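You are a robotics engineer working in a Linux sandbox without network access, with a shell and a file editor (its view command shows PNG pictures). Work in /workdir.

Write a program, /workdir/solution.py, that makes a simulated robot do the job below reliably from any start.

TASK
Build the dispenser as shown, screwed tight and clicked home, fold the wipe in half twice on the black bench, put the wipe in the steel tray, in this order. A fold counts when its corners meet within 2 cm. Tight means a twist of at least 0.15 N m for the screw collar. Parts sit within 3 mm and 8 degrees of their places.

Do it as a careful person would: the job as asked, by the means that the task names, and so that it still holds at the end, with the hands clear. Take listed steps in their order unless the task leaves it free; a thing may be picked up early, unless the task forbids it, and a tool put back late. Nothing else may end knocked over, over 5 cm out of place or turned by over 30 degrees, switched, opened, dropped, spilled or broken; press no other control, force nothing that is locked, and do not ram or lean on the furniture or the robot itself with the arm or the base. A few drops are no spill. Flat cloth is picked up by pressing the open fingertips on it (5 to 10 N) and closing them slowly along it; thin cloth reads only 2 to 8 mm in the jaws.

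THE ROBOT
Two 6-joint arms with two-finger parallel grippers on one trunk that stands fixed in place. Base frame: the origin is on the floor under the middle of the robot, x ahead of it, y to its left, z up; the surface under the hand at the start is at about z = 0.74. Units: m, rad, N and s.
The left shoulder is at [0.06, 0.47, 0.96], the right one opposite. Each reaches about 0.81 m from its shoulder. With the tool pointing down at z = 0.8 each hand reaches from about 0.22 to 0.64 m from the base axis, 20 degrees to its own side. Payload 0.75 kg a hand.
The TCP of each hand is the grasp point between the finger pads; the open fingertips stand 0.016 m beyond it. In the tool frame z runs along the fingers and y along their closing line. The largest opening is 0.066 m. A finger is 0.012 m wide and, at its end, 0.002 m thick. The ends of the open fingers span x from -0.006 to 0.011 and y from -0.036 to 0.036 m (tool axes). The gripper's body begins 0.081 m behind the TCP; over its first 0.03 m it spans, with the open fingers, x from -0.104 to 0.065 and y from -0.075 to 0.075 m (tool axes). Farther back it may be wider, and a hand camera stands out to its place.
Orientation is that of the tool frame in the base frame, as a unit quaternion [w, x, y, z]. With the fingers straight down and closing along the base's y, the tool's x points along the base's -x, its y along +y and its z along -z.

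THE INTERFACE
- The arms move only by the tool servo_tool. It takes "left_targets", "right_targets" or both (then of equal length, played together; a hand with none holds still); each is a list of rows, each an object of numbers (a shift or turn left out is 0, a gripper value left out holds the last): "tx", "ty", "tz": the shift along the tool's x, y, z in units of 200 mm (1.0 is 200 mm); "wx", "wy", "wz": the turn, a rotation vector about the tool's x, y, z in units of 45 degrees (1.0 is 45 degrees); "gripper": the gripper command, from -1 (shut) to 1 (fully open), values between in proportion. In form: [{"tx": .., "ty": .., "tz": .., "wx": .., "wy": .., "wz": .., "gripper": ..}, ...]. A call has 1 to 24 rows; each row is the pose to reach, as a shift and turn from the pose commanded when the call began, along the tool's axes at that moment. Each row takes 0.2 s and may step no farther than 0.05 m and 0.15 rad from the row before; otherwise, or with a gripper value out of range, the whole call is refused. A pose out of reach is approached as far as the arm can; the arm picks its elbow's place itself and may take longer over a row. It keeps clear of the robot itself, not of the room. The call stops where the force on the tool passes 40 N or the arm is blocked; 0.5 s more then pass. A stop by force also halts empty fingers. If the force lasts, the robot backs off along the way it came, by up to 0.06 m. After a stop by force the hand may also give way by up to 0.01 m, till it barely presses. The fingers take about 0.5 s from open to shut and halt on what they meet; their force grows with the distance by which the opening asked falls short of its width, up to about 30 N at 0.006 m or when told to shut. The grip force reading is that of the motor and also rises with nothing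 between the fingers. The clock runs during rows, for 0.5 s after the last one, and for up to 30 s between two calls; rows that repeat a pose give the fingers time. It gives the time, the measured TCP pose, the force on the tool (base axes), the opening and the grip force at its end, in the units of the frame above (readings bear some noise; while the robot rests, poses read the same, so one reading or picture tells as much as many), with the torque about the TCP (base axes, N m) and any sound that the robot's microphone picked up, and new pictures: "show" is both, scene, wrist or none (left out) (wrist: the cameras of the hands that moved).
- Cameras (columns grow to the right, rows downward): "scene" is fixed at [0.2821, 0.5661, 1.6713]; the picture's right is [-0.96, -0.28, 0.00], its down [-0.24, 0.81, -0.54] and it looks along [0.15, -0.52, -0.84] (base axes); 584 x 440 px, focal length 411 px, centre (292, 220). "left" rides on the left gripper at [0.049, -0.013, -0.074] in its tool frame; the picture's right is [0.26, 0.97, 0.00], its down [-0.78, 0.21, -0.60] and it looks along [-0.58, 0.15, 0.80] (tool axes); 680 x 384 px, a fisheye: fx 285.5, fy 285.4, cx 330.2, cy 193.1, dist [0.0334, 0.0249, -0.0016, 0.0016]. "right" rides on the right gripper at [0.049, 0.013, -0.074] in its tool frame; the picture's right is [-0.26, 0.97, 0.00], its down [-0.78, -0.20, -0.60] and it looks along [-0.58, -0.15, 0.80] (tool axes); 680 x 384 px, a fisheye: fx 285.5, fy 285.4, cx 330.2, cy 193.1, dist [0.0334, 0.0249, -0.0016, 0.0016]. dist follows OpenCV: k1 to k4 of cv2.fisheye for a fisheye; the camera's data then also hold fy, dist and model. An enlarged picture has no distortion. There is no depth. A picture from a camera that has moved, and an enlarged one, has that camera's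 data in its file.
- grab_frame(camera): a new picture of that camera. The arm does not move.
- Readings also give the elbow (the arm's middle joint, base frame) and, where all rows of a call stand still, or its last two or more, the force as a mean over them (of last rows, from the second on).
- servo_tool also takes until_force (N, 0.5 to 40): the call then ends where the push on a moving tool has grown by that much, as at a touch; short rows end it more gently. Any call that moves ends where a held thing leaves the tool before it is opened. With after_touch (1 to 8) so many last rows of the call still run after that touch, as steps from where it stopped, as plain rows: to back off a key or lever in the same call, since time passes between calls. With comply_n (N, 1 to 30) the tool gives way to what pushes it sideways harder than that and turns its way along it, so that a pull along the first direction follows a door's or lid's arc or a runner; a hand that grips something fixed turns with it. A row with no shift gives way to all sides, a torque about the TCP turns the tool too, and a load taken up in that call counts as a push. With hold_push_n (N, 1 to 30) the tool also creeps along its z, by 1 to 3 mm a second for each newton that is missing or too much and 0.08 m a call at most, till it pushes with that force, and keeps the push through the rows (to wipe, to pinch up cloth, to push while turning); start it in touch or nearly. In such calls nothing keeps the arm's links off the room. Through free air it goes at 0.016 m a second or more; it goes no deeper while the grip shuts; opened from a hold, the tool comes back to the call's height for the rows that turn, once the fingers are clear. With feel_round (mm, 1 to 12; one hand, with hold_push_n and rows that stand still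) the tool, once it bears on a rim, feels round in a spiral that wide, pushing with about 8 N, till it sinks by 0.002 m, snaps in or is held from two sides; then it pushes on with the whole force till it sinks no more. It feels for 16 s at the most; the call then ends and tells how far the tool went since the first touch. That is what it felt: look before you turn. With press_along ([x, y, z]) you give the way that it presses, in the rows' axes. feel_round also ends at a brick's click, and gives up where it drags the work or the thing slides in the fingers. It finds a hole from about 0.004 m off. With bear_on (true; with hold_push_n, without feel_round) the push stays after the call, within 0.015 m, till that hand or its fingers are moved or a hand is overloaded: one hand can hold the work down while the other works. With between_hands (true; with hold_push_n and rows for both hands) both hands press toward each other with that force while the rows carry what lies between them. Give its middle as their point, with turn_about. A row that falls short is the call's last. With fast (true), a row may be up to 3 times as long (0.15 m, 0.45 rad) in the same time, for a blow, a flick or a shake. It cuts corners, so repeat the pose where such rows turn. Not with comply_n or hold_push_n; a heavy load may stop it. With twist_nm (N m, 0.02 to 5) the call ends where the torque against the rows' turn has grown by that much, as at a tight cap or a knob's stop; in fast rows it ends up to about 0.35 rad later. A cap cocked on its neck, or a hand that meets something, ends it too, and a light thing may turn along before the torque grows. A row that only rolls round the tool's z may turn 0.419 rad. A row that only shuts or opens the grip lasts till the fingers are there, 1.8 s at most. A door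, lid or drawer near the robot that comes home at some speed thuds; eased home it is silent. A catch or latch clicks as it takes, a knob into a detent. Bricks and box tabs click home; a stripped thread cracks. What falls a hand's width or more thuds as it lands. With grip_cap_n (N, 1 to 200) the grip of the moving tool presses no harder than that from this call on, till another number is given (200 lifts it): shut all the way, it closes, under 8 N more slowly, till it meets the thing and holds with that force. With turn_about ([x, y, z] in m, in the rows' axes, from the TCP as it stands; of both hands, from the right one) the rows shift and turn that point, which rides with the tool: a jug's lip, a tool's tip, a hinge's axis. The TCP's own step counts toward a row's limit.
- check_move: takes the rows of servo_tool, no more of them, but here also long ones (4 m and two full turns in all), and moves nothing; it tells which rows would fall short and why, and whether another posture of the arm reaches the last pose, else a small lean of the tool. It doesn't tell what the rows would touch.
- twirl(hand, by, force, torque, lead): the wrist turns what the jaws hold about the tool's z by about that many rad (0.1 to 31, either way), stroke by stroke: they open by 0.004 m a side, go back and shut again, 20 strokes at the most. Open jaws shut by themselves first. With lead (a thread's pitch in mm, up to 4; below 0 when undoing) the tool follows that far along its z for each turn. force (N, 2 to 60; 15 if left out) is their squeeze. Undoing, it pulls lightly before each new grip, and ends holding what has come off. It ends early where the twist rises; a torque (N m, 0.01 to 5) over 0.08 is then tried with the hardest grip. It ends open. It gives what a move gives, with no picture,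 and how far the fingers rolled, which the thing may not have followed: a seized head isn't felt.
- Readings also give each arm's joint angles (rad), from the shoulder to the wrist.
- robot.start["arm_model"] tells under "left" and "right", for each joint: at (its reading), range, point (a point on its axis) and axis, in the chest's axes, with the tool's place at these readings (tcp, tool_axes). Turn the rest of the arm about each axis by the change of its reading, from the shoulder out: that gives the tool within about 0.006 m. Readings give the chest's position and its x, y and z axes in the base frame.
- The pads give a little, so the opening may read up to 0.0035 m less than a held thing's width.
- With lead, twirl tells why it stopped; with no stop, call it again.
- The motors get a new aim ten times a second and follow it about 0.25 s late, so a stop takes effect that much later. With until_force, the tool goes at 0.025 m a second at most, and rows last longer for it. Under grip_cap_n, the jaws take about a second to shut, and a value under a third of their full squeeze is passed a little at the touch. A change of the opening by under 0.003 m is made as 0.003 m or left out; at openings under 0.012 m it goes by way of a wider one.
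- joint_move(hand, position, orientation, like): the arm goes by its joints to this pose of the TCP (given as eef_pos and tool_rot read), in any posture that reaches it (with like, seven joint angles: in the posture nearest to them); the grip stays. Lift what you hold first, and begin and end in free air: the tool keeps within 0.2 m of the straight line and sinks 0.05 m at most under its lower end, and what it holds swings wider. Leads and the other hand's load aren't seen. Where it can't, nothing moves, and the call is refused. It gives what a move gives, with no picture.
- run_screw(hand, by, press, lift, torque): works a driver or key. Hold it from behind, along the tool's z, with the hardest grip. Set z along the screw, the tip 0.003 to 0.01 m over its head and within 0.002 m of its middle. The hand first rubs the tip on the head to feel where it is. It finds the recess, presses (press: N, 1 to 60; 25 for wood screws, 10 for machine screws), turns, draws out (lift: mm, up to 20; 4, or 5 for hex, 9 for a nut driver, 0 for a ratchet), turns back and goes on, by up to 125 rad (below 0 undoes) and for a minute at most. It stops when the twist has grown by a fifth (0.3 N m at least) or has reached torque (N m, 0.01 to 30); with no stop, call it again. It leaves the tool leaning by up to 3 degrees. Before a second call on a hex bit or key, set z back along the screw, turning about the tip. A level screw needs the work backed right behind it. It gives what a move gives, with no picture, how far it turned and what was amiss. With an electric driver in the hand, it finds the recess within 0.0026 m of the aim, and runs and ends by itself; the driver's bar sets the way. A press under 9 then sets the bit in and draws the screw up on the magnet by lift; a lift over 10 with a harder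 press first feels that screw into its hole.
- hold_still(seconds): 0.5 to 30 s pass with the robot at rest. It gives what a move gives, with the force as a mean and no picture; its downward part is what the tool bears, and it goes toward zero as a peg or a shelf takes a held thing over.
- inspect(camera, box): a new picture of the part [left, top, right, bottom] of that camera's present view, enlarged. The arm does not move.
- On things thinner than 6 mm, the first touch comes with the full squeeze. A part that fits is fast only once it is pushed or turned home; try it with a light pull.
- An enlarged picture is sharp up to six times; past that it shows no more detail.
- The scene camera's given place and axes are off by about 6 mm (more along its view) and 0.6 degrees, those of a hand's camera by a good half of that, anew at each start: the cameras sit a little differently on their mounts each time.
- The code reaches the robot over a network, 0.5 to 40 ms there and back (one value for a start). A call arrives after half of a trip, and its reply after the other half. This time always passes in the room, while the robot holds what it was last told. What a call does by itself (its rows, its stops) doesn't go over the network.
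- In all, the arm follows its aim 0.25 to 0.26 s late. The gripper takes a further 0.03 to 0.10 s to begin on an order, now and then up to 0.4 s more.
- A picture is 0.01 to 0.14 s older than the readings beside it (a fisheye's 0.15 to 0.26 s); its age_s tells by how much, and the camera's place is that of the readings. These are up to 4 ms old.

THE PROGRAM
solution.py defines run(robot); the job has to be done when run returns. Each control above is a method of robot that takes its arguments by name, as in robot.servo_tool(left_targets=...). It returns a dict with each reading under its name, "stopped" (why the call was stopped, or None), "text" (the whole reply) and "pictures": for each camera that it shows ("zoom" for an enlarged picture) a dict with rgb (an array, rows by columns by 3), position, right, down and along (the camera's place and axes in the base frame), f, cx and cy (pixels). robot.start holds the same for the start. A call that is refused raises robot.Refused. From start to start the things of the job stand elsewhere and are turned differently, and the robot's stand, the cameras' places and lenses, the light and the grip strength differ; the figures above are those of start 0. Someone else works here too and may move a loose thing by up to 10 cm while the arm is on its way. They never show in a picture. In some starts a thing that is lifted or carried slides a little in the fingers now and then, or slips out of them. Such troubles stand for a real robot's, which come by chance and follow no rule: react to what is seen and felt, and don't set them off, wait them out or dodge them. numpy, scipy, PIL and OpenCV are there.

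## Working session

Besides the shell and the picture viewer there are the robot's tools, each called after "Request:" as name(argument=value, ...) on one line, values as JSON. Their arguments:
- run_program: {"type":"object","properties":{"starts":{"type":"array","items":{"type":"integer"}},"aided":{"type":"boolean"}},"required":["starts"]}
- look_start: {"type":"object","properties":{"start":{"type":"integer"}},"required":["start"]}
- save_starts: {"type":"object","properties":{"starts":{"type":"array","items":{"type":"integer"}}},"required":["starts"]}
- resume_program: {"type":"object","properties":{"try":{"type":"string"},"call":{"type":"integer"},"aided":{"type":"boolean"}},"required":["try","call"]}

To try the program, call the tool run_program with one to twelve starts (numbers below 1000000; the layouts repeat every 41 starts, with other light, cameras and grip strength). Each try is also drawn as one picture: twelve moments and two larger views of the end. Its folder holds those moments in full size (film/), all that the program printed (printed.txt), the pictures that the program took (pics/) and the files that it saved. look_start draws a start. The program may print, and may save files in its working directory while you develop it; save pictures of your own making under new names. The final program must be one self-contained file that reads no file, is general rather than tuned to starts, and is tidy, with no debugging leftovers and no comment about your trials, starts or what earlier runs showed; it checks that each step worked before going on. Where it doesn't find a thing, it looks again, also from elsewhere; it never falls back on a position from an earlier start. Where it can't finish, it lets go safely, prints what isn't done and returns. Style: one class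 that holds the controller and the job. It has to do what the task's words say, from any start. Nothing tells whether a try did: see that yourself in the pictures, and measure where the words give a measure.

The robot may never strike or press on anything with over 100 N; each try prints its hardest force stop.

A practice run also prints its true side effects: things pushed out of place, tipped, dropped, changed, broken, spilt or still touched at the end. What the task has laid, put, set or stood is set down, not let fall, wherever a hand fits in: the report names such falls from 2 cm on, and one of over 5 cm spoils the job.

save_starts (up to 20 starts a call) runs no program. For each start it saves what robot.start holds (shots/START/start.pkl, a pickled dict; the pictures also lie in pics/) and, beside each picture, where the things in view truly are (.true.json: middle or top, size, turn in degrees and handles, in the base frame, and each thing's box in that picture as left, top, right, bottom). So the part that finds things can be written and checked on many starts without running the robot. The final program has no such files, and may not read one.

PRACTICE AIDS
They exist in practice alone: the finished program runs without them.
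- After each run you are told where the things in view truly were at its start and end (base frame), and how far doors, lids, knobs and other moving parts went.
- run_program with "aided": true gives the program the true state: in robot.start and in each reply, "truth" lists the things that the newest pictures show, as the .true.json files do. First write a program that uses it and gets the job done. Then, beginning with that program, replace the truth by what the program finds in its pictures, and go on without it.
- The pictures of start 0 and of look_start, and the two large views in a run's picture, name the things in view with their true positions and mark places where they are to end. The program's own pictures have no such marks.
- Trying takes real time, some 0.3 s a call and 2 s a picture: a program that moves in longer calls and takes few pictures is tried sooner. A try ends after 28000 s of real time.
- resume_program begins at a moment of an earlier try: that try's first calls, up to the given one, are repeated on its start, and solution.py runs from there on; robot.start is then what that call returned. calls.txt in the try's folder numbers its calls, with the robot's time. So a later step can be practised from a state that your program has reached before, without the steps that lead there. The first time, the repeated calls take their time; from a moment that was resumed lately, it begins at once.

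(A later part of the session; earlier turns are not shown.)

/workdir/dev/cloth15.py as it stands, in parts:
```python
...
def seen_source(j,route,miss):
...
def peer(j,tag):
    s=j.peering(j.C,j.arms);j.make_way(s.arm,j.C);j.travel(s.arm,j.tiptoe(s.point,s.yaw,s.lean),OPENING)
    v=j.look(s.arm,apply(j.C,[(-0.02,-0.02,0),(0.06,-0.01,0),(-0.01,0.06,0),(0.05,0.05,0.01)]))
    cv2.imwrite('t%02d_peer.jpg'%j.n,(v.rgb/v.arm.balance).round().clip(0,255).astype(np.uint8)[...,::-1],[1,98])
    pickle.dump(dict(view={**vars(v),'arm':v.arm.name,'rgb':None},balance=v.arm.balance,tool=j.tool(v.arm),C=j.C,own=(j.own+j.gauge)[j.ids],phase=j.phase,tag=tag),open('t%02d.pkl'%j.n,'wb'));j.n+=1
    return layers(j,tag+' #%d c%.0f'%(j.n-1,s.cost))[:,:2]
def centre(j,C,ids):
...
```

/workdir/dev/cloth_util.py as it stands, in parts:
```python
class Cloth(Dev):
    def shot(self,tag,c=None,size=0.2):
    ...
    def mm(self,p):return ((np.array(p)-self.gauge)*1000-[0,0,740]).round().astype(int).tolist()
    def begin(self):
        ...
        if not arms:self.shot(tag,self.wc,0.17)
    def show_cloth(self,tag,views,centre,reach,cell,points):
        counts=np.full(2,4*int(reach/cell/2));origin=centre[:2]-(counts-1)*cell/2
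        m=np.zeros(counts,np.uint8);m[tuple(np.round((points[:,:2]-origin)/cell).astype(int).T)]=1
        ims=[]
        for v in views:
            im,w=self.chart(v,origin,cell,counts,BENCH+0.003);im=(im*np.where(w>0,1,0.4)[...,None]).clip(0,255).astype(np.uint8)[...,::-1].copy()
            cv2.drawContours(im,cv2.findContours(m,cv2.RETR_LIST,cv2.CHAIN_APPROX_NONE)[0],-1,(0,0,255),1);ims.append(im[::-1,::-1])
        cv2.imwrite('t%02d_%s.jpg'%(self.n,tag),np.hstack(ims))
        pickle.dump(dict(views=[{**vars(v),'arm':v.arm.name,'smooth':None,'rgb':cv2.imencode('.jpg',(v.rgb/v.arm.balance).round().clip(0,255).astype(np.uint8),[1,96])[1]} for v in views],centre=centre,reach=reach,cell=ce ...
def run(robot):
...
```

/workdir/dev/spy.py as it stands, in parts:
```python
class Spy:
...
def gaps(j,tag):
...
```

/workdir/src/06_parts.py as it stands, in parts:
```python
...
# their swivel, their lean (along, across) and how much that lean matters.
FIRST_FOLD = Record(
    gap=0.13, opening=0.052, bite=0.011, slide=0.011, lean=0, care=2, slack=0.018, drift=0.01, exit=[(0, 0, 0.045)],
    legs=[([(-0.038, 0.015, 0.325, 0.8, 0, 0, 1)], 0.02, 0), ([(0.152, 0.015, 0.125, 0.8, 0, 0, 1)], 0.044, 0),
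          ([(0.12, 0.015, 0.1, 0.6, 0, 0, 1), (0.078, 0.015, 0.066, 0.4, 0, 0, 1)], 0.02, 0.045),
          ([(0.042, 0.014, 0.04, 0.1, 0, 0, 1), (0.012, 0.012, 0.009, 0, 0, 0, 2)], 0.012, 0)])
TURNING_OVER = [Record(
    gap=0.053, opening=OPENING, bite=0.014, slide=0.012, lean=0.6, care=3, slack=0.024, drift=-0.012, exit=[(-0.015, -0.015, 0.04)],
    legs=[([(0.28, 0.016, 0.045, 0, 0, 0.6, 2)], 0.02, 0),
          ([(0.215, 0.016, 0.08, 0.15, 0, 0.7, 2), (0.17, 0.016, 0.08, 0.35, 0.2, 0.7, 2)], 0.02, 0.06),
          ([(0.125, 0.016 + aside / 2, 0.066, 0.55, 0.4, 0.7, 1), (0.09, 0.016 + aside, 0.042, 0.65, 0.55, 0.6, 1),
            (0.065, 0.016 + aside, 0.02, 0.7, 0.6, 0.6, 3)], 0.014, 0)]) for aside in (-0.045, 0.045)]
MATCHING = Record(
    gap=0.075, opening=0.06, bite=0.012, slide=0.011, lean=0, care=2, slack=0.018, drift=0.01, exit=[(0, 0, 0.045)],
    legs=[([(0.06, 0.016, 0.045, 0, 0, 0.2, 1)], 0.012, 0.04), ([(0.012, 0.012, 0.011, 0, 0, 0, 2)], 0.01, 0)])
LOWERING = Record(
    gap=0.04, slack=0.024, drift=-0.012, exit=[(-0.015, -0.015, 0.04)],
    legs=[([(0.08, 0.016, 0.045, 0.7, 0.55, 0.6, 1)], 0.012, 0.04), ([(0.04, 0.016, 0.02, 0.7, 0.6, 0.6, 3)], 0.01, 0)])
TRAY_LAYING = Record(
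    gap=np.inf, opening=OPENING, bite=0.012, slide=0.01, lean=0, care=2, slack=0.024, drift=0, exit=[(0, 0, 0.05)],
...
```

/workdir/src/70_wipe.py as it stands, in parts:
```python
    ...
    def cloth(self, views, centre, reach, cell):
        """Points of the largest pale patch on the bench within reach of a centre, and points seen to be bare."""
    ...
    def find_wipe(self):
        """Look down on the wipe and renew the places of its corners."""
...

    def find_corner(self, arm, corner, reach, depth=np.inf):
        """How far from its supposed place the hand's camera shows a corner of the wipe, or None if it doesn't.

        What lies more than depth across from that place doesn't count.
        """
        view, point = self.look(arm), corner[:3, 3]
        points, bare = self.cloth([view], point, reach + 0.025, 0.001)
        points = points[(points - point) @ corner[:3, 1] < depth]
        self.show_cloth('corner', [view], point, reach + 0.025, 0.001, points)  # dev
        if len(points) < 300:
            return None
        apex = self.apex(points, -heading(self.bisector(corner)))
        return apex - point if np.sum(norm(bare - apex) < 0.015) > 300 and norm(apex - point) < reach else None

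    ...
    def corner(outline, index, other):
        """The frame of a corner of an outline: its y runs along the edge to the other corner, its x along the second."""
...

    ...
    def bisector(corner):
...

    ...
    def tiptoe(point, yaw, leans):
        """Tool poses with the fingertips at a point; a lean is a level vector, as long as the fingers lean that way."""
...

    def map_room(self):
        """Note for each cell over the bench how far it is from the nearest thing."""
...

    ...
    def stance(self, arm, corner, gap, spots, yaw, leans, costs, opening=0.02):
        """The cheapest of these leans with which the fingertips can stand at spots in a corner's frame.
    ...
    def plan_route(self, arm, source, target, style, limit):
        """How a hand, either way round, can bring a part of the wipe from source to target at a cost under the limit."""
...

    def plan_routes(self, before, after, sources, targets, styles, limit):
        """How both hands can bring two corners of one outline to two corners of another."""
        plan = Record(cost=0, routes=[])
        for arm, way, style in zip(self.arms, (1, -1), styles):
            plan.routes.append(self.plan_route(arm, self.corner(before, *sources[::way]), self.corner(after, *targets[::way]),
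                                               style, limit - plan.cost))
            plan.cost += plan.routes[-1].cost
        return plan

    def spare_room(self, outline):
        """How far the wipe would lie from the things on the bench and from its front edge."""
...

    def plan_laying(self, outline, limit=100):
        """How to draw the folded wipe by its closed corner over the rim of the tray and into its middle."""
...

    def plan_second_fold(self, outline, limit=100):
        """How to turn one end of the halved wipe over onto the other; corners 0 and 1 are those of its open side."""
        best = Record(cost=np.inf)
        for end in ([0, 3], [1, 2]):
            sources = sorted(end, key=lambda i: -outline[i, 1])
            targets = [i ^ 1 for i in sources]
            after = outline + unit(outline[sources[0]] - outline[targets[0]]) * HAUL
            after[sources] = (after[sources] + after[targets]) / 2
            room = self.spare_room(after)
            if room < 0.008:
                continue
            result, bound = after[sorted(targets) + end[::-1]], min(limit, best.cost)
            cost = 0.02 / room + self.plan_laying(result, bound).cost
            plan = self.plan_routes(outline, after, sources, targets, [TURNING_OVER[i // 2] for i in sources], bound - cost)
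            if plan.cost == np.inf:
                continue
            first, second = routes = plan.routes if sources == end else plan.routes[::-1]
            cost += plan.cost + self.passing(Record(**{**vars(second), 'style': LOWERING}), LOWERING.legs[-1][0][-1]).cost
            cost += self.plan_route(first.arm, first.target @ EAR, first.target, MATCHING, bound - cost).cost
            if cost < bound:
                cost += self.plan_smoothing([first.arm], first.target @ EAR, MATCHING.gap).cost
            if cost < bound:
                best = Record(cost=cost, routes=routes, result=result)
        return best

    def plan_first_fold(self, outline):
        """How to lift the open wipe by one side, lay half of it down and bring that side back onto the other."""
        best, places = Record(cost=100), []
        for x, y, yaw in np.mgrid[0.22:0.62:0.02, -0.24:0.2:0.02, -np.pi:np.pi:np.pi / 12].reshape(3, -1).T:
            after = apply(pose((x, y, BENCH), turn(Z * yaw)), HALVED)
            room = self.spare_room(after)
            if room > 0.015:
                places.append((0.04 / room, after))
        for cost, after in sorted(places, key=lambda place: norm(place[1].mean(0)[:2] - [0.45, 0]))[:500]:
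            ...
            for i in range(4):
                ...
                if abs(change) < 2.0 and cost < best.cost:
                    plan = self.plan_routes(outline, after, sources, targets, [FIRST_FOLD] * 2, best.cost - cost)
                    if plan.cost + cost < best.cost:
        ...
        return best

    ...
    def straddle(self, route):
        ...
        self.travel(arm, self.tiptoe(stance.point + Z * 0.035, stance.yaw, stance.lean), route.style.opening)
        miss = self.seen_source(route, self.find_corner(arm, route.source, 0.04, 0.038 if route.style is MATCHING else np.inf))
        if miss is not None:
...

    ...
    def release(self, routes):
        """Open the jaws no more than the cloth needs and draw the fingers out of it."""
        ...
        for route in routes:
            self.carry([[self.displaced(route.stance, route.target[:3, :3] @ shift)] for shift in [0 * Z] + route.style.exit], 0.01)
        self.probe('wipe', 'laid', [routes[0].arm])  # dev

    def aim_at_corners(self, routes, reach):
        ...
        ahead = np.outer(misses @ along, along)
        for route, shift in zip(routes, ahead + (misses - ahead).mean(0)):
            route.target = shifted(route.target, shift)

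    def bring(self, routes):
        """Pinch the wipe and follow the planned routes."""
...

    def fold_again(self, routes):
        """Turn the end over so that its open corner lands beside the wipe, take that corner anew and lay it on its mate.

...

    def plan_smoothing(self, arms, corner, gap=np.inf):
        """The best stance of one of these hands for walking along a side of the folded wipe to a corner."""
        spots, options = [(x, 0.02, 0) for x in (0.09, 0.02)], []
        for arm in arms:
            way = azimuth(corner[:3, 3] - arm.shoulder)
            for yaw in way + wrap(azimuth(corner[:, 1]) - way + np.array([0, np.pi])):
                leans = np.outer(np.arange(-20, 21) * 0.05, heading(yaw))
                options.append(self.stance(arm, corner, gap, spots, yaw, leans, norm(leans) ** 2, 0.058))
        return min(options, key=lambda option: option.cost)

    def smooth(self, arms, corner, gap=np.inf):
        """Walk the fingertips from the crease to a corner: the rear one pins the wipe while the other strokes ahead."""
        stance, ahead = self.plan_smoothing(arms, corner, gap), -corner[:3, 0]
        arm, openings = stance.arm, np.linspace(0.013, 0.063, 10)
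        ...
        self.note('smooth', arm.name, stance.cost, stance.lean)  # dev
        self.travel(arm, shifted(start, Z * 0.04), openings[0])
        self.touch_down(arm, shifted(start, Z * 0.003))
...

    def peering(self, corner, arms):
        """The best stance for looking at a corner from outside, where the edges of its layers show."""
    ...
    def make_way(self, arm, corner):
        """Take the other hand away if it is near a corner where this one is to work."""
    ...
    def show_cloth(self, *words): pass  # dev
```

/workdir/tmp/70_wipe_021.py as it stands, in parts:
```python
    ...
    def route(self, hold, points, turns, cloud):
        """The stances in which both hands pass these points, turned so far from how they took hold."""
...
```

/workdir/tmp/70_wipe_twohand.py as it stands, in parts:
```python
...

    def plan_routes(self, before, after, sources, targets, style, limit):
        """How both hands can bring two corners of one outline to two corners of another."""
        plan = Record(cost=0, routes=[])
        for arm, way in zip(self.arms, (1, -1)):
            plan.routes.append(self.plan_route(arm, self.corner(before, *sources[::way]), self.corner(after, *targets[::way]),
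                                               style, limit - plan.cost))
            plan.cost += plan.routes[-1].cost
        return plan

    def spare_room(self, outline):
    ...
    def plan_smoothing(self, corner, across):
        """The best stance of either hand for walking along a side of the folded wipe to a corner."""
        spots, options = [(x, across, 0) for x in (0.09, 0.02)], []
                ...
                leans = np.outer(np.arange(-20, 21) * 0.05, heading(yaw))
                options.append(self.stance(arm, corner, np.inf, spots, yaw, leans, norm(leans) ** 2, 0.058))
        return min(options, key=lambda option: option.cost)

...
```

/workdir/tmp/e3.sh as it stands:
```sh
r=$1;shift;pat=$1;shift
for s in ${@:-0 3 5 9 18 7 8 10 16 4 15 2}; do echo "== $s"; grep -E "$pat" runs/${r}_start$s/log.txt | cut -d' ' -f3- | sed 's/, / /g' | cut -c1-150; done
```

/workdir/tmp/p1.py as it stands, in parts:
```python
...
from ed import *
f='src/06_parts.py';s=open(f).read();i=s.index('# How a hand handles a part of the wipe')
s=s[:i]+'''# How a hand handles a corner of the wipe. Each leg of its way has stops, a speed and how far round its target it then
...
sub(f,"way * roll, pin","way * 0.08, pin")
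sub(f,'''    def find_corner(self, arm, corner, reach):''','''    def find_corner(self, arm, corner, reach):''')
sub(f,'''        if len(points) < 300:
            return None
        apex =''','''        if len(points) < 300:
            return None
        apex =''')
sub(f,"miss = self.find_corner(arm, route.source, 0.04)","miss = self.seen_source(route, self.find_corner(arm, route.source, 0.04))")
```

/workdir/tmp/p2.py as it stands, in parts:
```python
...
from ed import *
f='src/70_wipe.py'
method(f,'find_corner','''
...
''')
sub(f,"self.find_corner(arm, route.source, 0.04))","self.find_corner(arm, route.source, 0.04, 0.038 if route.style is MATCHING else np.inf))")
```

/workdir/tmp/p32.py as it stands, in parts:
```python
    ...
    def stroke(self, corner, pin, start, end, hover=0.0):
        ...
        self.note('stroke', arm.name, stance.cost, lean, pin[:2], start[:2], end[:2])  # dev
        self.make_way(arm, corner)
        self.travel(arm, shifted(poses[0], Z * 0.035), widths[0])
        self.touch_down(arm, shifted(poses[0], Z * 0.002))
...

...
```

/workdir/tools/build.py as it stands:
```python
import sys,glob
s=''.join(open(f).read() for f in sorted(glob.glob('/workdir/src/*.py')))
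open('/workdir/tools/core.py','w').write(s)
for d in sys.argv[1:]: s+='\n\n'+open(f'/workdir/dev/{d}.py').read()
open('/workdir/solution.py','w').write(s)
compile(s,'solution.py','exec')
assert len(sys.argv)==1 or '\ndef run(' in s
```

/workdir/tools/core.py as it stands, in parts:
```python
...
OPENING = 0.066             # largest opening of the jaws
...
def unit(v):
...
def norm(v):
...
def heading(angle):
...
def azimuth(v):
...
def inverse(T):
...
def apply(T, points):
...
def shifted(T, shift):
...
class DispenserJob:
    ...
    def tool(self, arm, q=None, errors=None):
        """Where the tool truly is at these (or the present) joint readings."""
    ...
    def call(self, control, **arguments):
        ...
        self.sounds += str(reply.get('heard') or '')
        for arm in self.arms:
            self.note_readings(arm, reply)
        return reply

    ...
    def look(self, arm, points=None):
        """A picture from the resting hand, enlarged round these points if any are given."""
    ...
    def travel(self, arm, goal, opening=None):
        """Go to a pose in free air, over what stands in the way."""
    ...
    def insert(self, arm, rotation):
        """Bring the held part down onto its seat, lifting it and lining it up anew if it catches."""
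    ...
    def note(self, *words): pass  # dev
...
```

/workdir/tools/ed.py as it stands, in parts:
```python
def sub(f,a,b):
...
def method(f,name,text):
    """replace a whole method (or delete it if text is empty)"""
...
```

```bash
cd /workdir && bash tmp/e3.sh 032 "STACK|SEEN" 0 3 5 9 | cut -c1-130; ls runs/032_start0 | tr '\n' ' '
```

```text
== 0
SEEN left vision [19.1 12. ] truth [21.9 12.2  1. ]
SEEN right vision [ 17.7 -11.3] truth [ 16.2 -11.9   1. ]
STACK 1 laid (0 0 1) (10 3 1) max 10
STACK 1 touch (3 1 1) (3 1 4) max 5
STACK 1 slid (-36 -23 1) (1 2 3) max 4
STACK 1 ironed #11 c0 (-40 -23 1) (-1 4 2) max 4
STACK 1 laid (0 0 1) (8 10 1) max 13
STACK 1 touch (0 1 1) (10 10 5) max 15
STACK 1 slid (-30 -23 1) (8 11 4) max 14
STACK 1 ironed #13 c0 (-30 -23 1) (7 8 4) max 12
STACK 1 touch (-31 -21 0) (4 6 1) max 7
STACK 1 slid (-27 -16 0) (3 4 1) max 5
STACK 1 drawn #15 c0 (-28 -20 1) (3 4 1) max 5
SEEN left vision [-14.7   4. ] truth [-7.9  7.6  3. ] [-8.6  8.4  1. ]
SEEN right vision [ 0.2 -1.6] truth
SEEN left vision [-8.5 24.5] truth [-5.5 30.9  3. ] [-6.9 32.5  1. ]
SEEN right vision [  2.6 -25.3] truth
STACK 2 laid (0 0 1) (1 1 1) (52 -23 29) (42 -22 29) max 64
STACK 2 smooth #26 c0 (9 -4 1) (0 1 2) (30 -32 11) (29 -22 7) max 45
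STACK 2 touch (10 -4 1) (-1 2 1) (29 -31 0) (29 -22 3) max 45
STACK 2 slid (-14 25 1) (29 -22 0) (24 -32 6) (26 -24 9) max 41
STACK 2 ears #28 c0 (-15 22 1) (10 -10 0) (21 -31 10) (23 -24 8) max 39
STACK 2 touch (-15 22 1) (11 -9 0) (21 -31 2) (22 -23 5) max 38
STACK 2 slid (-29 51 1) (19 -29 0) (12 -32 4) (19 -29 9) max 36
STACK 2 ears #30 c0 (-30 45 1) (10 -14 0) (15 -34 8) (17 -28 7) max 38
STACK 3 before (0 0 1) (14 -8 0) (26 -25 8) (26 -19 7) max 37
STACK 3 tray #39 c0 (0 0 1) (1 1 2) (31 -24 9) (31 -22 9) max 41
== 3
SEEN left vision [ 0.6 10.1] truth [ 3.1 10.2  1. ]
SEEN right vision [-12.6 -10. ] truth [-14.1  -9.    1. ]
STACK 1 laid (0 0 1) (8 2 5) max 10
STACK 1 touch (3 1 1) (-2 5 3) max 6
STACK 1 slid (4 3 1) (-7 9 0) max 11
STACK 1 ironed #11 c0 (3 3 1) (-7 9 0) max 11
STACK 1 touch (4 1 0) (-6 9 6) max 13
STACK 1 slid (12 -2 1) (-9 14 4) max 17
STACK 1 drawn #13 c0 (12 -2 1) (-7 10 4) max 13
STACK 1 laid (0 0 1) (11 4 3) max 12
STACK 1 touch (1 -1 1) (11 4 2) max 12
STACK 1 slid (5 4 1) (8 4 2) max 10
STACK 1 ironed #15 c0 (8 0 1) (7 5 2) max 9
STACK 1 touch (8 1 1) (8 4 4) max 9
STACK 1 slid (8 1 0) (8 6 5) max 11
STACK 1 drawn #17 c0 (7 0 1) (8 6 3) max 10
SEEN left vision [  8.8 -19.6] truth [ 15.2 -20.4   5. ] [  9.8 -17.5   1. ]
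SEEN right vision [ 7.4 20.4] truth
SEEN left vision [17.9 -1.9] truth [ 6.2 -5.2  5. ] [ 0.3 -1.   1. ]
SEEN right vision [-2.2  4.3] truth
STACK 2 laid (0 0 1) (4 -1 5) (36 10 16) (52 12 32) max 62
STACK 2 smooth #28 c0 (9 -2 1) (2 0 5) (32 8 2) (28 9 5) max 33
STACK 2 touch (10 -1 0) (2 -1 1) (32 8 2) (28 8 3) max 33
STACK 2 slid (-8 -2 1) (2 -1 6) (32 5 1) (34 8 4) max 35
STACK 2 pull #30 c0 (-11 -2 1) (2 -1 2) (33 5 2) (33 7 11) max 35
STACK 2 touch (-11 -1 0) (2 -1 1) (33 6 2) (32 6 9) max 33
STACK 2 slid (-41 2 1) (2 -1 5) (34 0 1) (39 -2 7) max 40
STACK 2 pull #32 c0 (-42 3 1) (2 -1 3) (35 1 2) (35 -2 12) max 37
STACK 3 before (0 0 1) (2 -1 3) (34 5 2) (35 2 12) max 37
STACK 3 tray #41 c1 (0 0 1) (-1 7 3) (35 5 1) (38 -3 7) max 41
== 5
SEEN left vision [ 3.4 20.3] truth [ 3.9 19.   1. ]
SEEN right vision None truth [  3.7 -18.4   1. ]
STACK 1 laid (0 0 1) (0 8 3) max 9
STACK 1 touch (1 -1 1) (-8 9 9) max 15
STACK 1 slid (-34 -25 1) (-9 9 5) max 13
STACK 1 ironed #11 c0 (-35 -25 1) (-6 7 5) max 10
STACK 1 touch (-34 -25 0) (-12 14 2) max 18
STACK 1 slid (-51 -65 1) (48 -1 6) max 48
STACK 1 drawn #13 c0 (-51 -65 1) (46 -4 3) max 46
STACK 1 laid (0 0 1) (5 5 1) max 7
STACK 1 touch (0 0 1) (5 5 1) max 7
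STACK 1 slid (-21 -19 1) (-2 5 1) max 5
STACK 1 ironed #15 c0 (-21 -19 1) (-2 5 2) max 5
SEEN left vision [ -8.6 -29.5] truth [15.1 -1.9  1. ] [ 25.7 -30.2   1. ]
SEEN right vision [-1.1 23.4] truth
SEEN left vision None truth [-5.4 19.   1. ] [ 5.2 -9.3  1. ]
SEEN right vision [0.9 4.5] truth
STACK 2 laid (0 0 1) (-16 -3 2) (-20 0 13) (-3 16 40) max 44
STACK 2 smooth #26 c0 (5 5 1) (-16 -6 0) (-20 -4 3) (-19 1 6) max 21
STACK 3 before (0 0 1) (-17 1 0) (-21 5 3) (-18 8 6) max 22
STACK 3 tray #35 c0 (0 0 1) (-3 -5 2) (-6 3 5) (1 2 8) max 10
== 9
SEEN left vision [6.6 4.9] truth [9.6 5.4 1. ]
SEEN right vision [-13.2  -3.2] truth [-12.9  -3.4   1. ]
STACK 1 laid (0 0 1) (19 -1 4) max 19
STACK 1 touch (5 -2 1) (25 -1 10) max 27
STACK 1 slid (6 0 1) (30 2 5) max 30
STACK 1 ironed #11 c0 (4 1 1) (30 1 2) max 30
STACK 1 touch (5 1 0) (30 1 1) max 30
STACK 1 slid (8 2 0) (14 4 18) max 23
STACK 1 drawn #13 c0 (-20 3 1) (31 -2 3) max 31
STACK 1 laid (0 0 1) (11 11 1) max 16
STACK 1 touch (0 0 1) (11 11 2) max 16
STACK 1 slid (2 3 1) (10 11 1) max 15
STACK 1 ironed #15 c0 (2 3 1) (9 12 1) max 15
STACK 1 touch (1 4 0) (8 12 4) max 16
STACK 1 slid (1 8 0) (6 9 4) max 12
STACK 1 drawn #17 c0 (-1 4 1) (4 7 1) max 8
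SEEN left vision [-9.1 -4.8] truth [-2.1 27.1  2. ] [ 2.5 -2.7  1. ]
SEEN right vision [-3.3  7.6] truth
SEEN left vision None truth [-3.9 49.9  2. ] [ 0.7 20.1  1. ]
SEEN right vision [  0.5 -15.3] truth [ 7.4 99.4  2. ]
STACK 2 laid (0 0 1) (-2 31 1) (54 -72 27) (87 -76 28) max 141
STACK 2 smooth #28 c0 (3 2 1) (-6 26 -1) (41 -79 0) (41 -85 11) max 122
STACK 3 before (0 0 1) (6 24 -1) (2 -85 0) (0 -90 11) max 115
calls.txt film film.png log.txt pics printed.txt solution.py t00.pkl t00_corner.jpg t01.pkl t01_corner.jpg t02_leg.jpg t03_leg.jpg t04_leg.jpg t05.pkl t05_corner.jpg t06.pkl t06_corner.jpg t07_leg.jpg t08_down.jpg t09_laid.jpg t10_slid.jpg t11.pkl t11_peer.jpg t12_slid.jpg t13.pkl t13_peer.jpg t14_slid.jpg t15.pkl t15_peer.jpg t16.pkl t16_wipe.jpg t17_fold1.jpg t18.pkl t18_corner.jpg t19.pkl t19_corner.jpg t20.pkl t20_corner.jpg t21.pkl t21_corner.jpg t22.pkl t22_corner.jpg t23.pkl t23_corner.jpg t24_down.jpg t25_laid.jpg t26.pkl t26_peer.jpg t27_slid.jpg t28.pkl t28_peer.jpg t29_slid.jpg t30.pkl t30_peer.jpg t31.pkl t31_wipe.jpg t32_fold2.jpg t33.pkl t33_corner.jpg t34_held.jpg t35_leg.jpg t36_leg.jpg t37_down.jpg t38_laid.jpg t39.pkl t39_peer.jpg t40_end.jpg 
```

```bash
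cd /workdir && cp src/70_wipe.py tmp/70_wipe_033.py && cp src/06_parts.py tmp/06_parts_033.py && cat tools/ed.py && cat > tmp/p34.py <<'EOF'
import sys,re;sys.path.insert(0,'tools')
from ed import *
f='src/06_parts.py';s=open(f).read();i=s.index('FIRST_FOLD = Record(')
s=s[:i]+'''FIRST_FOLD = Record(
    gap=0.13, opening=0.052, bite=0.011, slide=0.011, lean=0, care=2, slack=0.018, drift=0.01, steer=1, exit=(0, 0, 0.045),
    legs=[([(-0.038, 0.015, 0.325, 0.8, 0, 0, 1)], 0.02, 0), ([(0.152, 0.015, 0.125, 0.8, 0, 0, 1)], 0.044, 0),
          ([(0.12, 0.015, 0.1, 0.6, 0, 0, 1), (0.078, 0.015, 0.066, 0.4, 0, 0, 1)], 0.02, 0.045),
          ([(0.042, 0.014, 0.042, 0.1, 0, 0, 1), (0.01, 0.012, 0.024, 0, 0, 0, 2), (0.003, 0.011, 0.012, 0, 0, 0, 2)], 0.012, 0)])
SECOND_FOLD = Record(
    gap=0.06, opening=OPENING, bite=0.014, slide=0.012, lean=0.6, care=3, slack=0.024, drift=-0.012, steer=0.6,
    exit=(-0.015, -0.015, 0.04),
    legs=[([(0.28, 0.018, 0.045, 0, 0, 0.6, 2)], 0.02, 0),
          ([(0.215, 0.014, 0.08, 0.15, 0, 0.7, 2), (0.152, 0.012, 0.085, 0.35, 0.2, 0.7, 2)], 0.02, 0.06),
          ([(0.115, 0.01, 0.067, 0.55, 0.4, 0.7, 1)], 0.02, 0.04), ([(0.08, 0.009, 0.052, 0.6, 0.5, 0.6, 1)], 0.014, 0.03),
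          ([(0.058, 0.009, 0.04, 0.65, 0.55, 0.6, 1), (0.038, 0.009, 0.02, 0.7, 0.6, 0.6, 3)], 0.012, 0)])
TRAY_LAYING = Record(
    gap=np.inf, opening=OPENING, bite=0.012, slide=0.01, lean=0, care=2, slack=0.024, drift=0, exit=(0, 0, 0.05),
    legs=[([(0.19, 0.19, 0.045, 0, 0, 0, 1)], 0.014, 0),
          ([(0.11, 0.11, 0.045, 0, 0, 0, 1), (0.05, 0.05, 0.03, 0, 0, 0, 1), (0.015, 0.015, 0.014, 0, 0, 0, 2)], 0.014, 0)])
HAUL = 0.09                     # how far the halved wipe is drawn back before its end is turned over
'''
open(f,'w').write(s)
f='src/70_wipe.py'
method(f,'find_corner','''    def find_corner(self, arm, corner, reach):
        """How far from its supposed place the hand's camera shows a corner of the wipe, or None if it doesn't."""
        view, point = self.look(arm), corner[:3, 3]
        points, bare = self.cloth([view], point, reach + 0.025, 0.001)
        self.show_cloth('corner', [view], point, reach + 0.025, 0.001, points, corner)  # dev
        if len(points) < 300:
            return None
        apex = self.apex(points, -heading(self.bisector(corner)))
        return apex - point if np.sum(norm(bare - apex) < 0.015) > 300 and norm(apex - point) < reach else None
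''')
method(f,'plan_routes','''    def plan_routes(self, before, after, sources, targets, style, limit):
        """How both hands can bring two corners of one outline to two corners of another."""
        plan = Record(cost=0, routes=[])
        for arm, way in zip(self.arms, (1, -1)):
            plan.routes.append(self.plan_route(arm, self.corner(before, *sources[::way]), self.corner(after, *targets[::way]),
                                               style, limit - plan.cost))
            plan.cost += plan.routes[-1].cost
        return plan
''')
method(f,'plan_second_fold','''    def plan_second_fold(self, outline, limit=100):
        """How to turn one end of the halved wipe over onto the other; corners 0 and 1 are those of its open side."""
        best = Record(cost=np.inf)
        for end in ([0, 3], [1, 2]):
            sources = sorted(end, key=lambda i: -outline[i, 1])
            targets = [i ^ 1 for i in sources]
            after = outline + unit(outline[sources[0]] - outline[targets[0]]) * HAUL
            after[sources] = (after[sources] + after[targets]) / 2
            room = self.spare_room(after)
            if room > 0.008:
                result, bound = after[sorted(targets) + end[::-1]], min(limit, best.cost)
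                cost = 0.02 / room + self.plan_laying(result, bound).cost
                plan = self.plan_routes(outline, after, sources, targets, SECOND_FOLD, bound - cost)
                if plan.cost < np.inf:
                    best = Record(cost=cost + plan.cost, routes=plan.routes[::1 if sources == end else -1], result=result)
        return best
''')
sub(f,'[FIRST_FOLD] * 2','FIRST_FOLD')
sub(f,"self.seen_source(route, self.find_corner(arm, route.source, 0.04, 0.038 if route.style is MATCHING else np.inf))","self.find_corner(arm, route.source, 0.04)")
sub(f,"for shift in [0 * Z] + route.style.exit]","for shift in (0 * Z, route.style.exit)]")
sub(f,"ahead + (misses - ahead).mean(0)","ahead + routes[0].style.steer * (misses - ahead).mean(0)")
s=open(f).read();a=s.index('    def fold_again');b=s.index('    def plan_smoothing');s=s[:a]+s[b:]
s=s.replace('def plan_smoothing(self, arms, corner, gap=np.inf)','def plan_smoothing(self, corner)').replace('of one of these hands for walking','of either hand for walking')
s=s.replace('''        for arm in arms:
            way = azimuth(corner[:3, 3] - arm.shoulder)
            for yaw in''','''        for arm in self.arms:
            way = azimuth(corner[:3, 3] - arm.shoulder)
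            for yaw in''').replace('self.stance(arm, corner, gap, spots, yaw, leans, norm(leans) ** 2, 0.058)','self.stance(arm, corner, np.inf, spots, yaw, leans, norm(leans) ** 2, 0.058)')
s=s.replace('def smooth(self, arms, corner, gap=np.inf)','def smooth(self, corner)').replace('self.plan_smoothing(arms, corner, gap)','self.plan_smoothing(corner)')
s=s.replace("        self.travel(arm, shifted(start, Z * 0.04), openings[0])","        self.make_way(arm, corner)\n        self.travel(arm, shifted(start, Z * 0.04), openings[0])")
open(f,'w').write(s)
f='dev/cloth_util.py'
sub(f,"def show_cloth(self,tag,views,centre,reach,cell,points):","def show_cloth(self,tag,views,centre,reach,cell,points,corner=None):")
sub(f,"centre=centre,reach=reach,cell=cell)","centre=centre,reach=reach,cell=cell,corner=corner,own=self.own+self.gauge,phase=self.phase,tools=[self.tool(a) for a in self.arms],widths=[a.width for a in self.arms],balance=[v.arm.balance for v in views])")
EOF
python tmp/p34.py && cat > dev/cloth16.py <<'EOF'
LIST=[0,3,5,9,18,7,8,10,16,4,15,2]
def fmt(P):return ' '.join('('+' '.join(str(int(round(v))) for v in p*1000)+')' for p in P)
def layers(j,tag):
    P=apply(inverse(j.C),(j.own+j.gauge)[j.ids]);j.note('STACK',j.phase,tag,fmt(np.vstack([P[0],P[1:]-P[0]])),'max',round(1000*norm(P[:,None]-P).max()),'ring',round(1000*norm(P-np.roll(P,1,0)).max()));return P
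base_probe=Cloth.probe
def probe2(j,name,tag,arms=()):
    if tag=='leg':return
    if tag=='held':
        if j.phase!=2:return
        arms=[j.routes[0].arm]
    base_probe(j,name,tag,arms)
    if j.phase==2 and tag in('down','laid'):j.C=j.routes[0].target;layers(j,tag+j.routes[0].arm.name[0])
Cloth.probe=probe2
def peer(j,tag,C=None):
    C=j.C if C is None else C
    s=j.peering(C,j.arms);j.make_way(s.arm,C);j.travel(s.arm,j.tiptoe(s.point,s.yaw,s.lean),OPENING)
    v=j.look(s.arm,apply(C,[(-0.025,-0.025,0),(0.06,-0.02,0),(-0.02,0.06,0),(0.05,0.05,0.01)]))
    cv2.imwrite('t%02d_peer.jpg'%j.n,(v.rgb/v.arm.balance).round().clip(0,255).astype(np.uint8)[...,::-1],[1,98])
    pickle.dump(dict(view={**vars(v),'arm':v.arm.name,'rgb':None},balance=v.arm.balance,tool=j.tool(v.arm),C=C,own=(j.own+j.gauge)[j.ids],phase=j.phase,tag=tag),open('t%02d.pkl'%j.n,'wb'));j.n+=1
    return layers(j,tag+' #%d c%.0f'%(j.n-1,s.cost))[:,:2]
def centre(j,C,ids):
    j.ids=ids;j.C=shifted(C,((j.own+j.gauge)[ids[0]]-C[:3,3])*[1,1,0])
def main(j,robot):
    L,R=j.arms;j.robot=Spy(robot,j);j.begin();k=LIST.index(j.layout);j.map_room()
    j.phase=1;p=j.plan_first_fold(j.wipe);j.note('PLAN',p.cost,j.mm(p.result))
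    a,b=[int(np.argmin(norm(j.own-r.source[:3,3]))) for r in p.routes];order=[(2*a-b)%4,a,b,(2*b-a)%4]
    j.bring(p.routes);j.release(p.routes);j.wipe=p.result
    for r,ids in zip(p.routes,(order[:2],order[:1:-1])):centre(j,r.target,ids);layers(j,'laid'+r.arm.name[0])
    j.phase=2;j.find_wipe();gaps(j,'fold1');j.note('OUTLINE',j.mm(j.wipe))
    p=j.plan_second_fold(j.wipe,1500);j.note('PLAN',p.cost)
    j.ids=order=order if min(norm(j.own[b]-r.source[:3,3]) for r in p.routes)<0.1 else order[::-1]
    j.bring(p.routes);j.release(p.routes);j.wipe=p.result
    C,M=[r.target for r in p.routes]
    for T,tag in((C,'C'),(M,'M'))[::1 if k%2 else -1]:
        if j.plan_smoothing(T).cost<130:j.smooth(T);j.shot('smooth'+tag,j.wc,0.12);layers(j,'smooth'+tag)
    peer(j,'M',M);centre(j,j.C,order);peer(j,'C')
    j.phase=3;j.find_wipe();gaps(j,'fold2');j.note('OUTLINE',j.mm(j.wipe));centre(j,j.corner(j.wipe,0,1),order)
    p=j.plan_laying(j.wipe,600);j.note('PLAN',p.cost);j.bring(p.routes);j.release(p.routes);j.wipe=p.result
    centre(j,shifted(j.corner(j.wipe,0,1),Z*0.004),order);peer(j,'tray')
    gaps(j,'end')
EOF
export OMP_NUM_THREADS=1 OPENBLAS_NUM_THREADS=1; python tools/build.py cache util cloth_util spy cloth16 && (python tools/dry.py 0 & python tools/dry.py 7; wait) 2>&1 | tail -5; grep -E "PLAN|stances|Error|smooth " tmp/dry/0/log.txt tmp/dry/7/log.txt | cut -c1-200
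```

```text
def sub(f,a,b):
    f='/workdir/'+f;s=open(f).read();assert s.count(a)==1,(f,a,s.count(a));open(f,'w').write(s.replace(a,b))
def method(f,name,text):
    """replace a whole method (or delete it if text is empty)"""
    import re
    f='/workdir/'+f;s=open(f).read()
    m=re.search(r'(    @staticmethod\n)?    def %s\(.*?(?=\n    def |\n    @|\n    # -----|\Z)'%name,s,re.S);assert m,name
    t=text.strip('\n')
    open(f,'w').write(s[:m.start()]+t+'\n'+s[m.end():] if t else s[:m.start()-1]+s[m.end():])
tmp/dry/0/log.txt:4 6s PLAN 11.1676 ((525 145 0) (311 -69 0) (413 -172 0) (628 43 0))
tmp/dry/0/log.txt:25 36s stances ((0.2000 -136 30 15)) ((0.1000 45 0 30))
tmp/dry/0/log.txt:26 41s stances ((1.1000 -136 90 30)) ((0.1000 45 0 15))
tmp/dry/0/log.txt:27 43s stances ((0.7000 -125 60 15) (1.3000 -148 45 15)) ((0.1000 34 0 15) (0.7000 57 0 15))
tmp/dry/0/log.txt:32 47s stances ((1.1000 -96 60 0) (1.1000 -90 45 0) (1.3000 -90 45 -15)) ((0.0000 5 0 15) (0.0000 -1 0 0) (0.0000 -1 0 0))
tmp/dry/0/log.txt:52 76s PLAN 8.5454
tmp/dry/0/log.txt:73 108s stances ((0.5000 0 30 45)) ((0.0000 -90 0 60))
tmp/dry/0/log.txt:74 111s stances ((0.1000 9 0 55) (0.5000 3 -25 85)) ((0.0000 -99 0 70) (1.1000 -76 -10 70))
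tmp/dry/0/log.txt:79 115s stances ((0.6000 -3 -20 55)) ((2.0000 -87 -20 70))
tmp/dry/0/log.txt:84 118s stances ((3.7000 0 20 45)) ((1.5000 -90 -25 60))
tmp/dry/0/log.txt:89 121s stances ((0.0000 37 55 60) (0.3000 40 45 60)) ((0.8000 -127 -20 45) (2.8000 -130 -15 30))
tmp/dry/0/log.txt:97 132s smooth left 2.1076 [ 0.53 -0.53 -0.  ]
tmp/dry/0/log.txt:111 162s smooth left 0.2333 [ 247.5 -247.5   -0. ]
tmp/dry/0/log.txt:145 223s PLAN 1.7347
tmp/dry/0/log.txt:156 241s stances ((0.0000 -55 0 0))
tmp/dry/0/log.txt:157 244s stances ((0.0000 -55 0 0) (0.0000 -55 0 0) (0.0000 -55 0 0))
tmp/dry/7/log.txt:4 7s PLAN 11.0363 ((559 117 0) (297 -35 0) (369 -160 0) (632 -9 0))
tmp/dry/7/log.txt:26 37s stances ((0.5000 -151 60 15)) ((0.2000 30 -15 30))
tmp/dry/7/log.txt:28 44s stances ((1.9000 -151 105 0)) ((0.1000 30 0 15))
tmp/dry/7/log.txt:29 46s stances ((1.4000 -140 90 0) (2.7000 -163 60 0)) ((0.1000 19 0 15) (0.7000 42 0 15))
tmp/dry/7/log.txt:34 50s stances ((0.3000 -111 45 0) (0.3000 -106 30 0) (0.3000 -106 30 0)) ((0.0000 -10 0 15) (0.0000 -15 0 0) (0.0000 -15 0 0))
tmp/dry/7/log.txt:53 79s PLAN 6.7205
tmp/dry/7/log.txt:74 110s stances ((0.5000 -15 30 45)) ((0.0000 -105 0 60))
tmp/dry/7/log.txt:75 113s stances ((0.2000 -6 -15 55) (0.4000 -12 -25 55)) ((0.0000 -114 0 70) (1.2000 -91 -10 100))
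tmp/dry/7/log.txt:80 118s stances ((3.3000 -18 25 55)) ((2.8000 -102 -5 85))
tmp/dry/7/log.txt:85 121s stances ((1.6000 -15 5 45)) ((1.6000 -105 -10 75))
tmp/dry/7/log.txt:90 123s stances ((0.2000 22 40 75) (0.6000 25 30 75)) ((0.5000 -142 -5 45) (2.0000 -145 0 45))
tmp/dry/7/log.txt:98 135s smooth left 0.8488 [ 0.275 -0.476 -0.   ]
tmp/dry/7/log.txt:135 207s PLAN 1.3432
tmp/dry/7/log.txt:146 226s stances ((0.1000 -125 15 15))
tmp/dry/7/log.txt:147 230s stances ((0.0000 -125 0 0) (0.0000 -125 0 0) (0.1000 -125 0 0))
```

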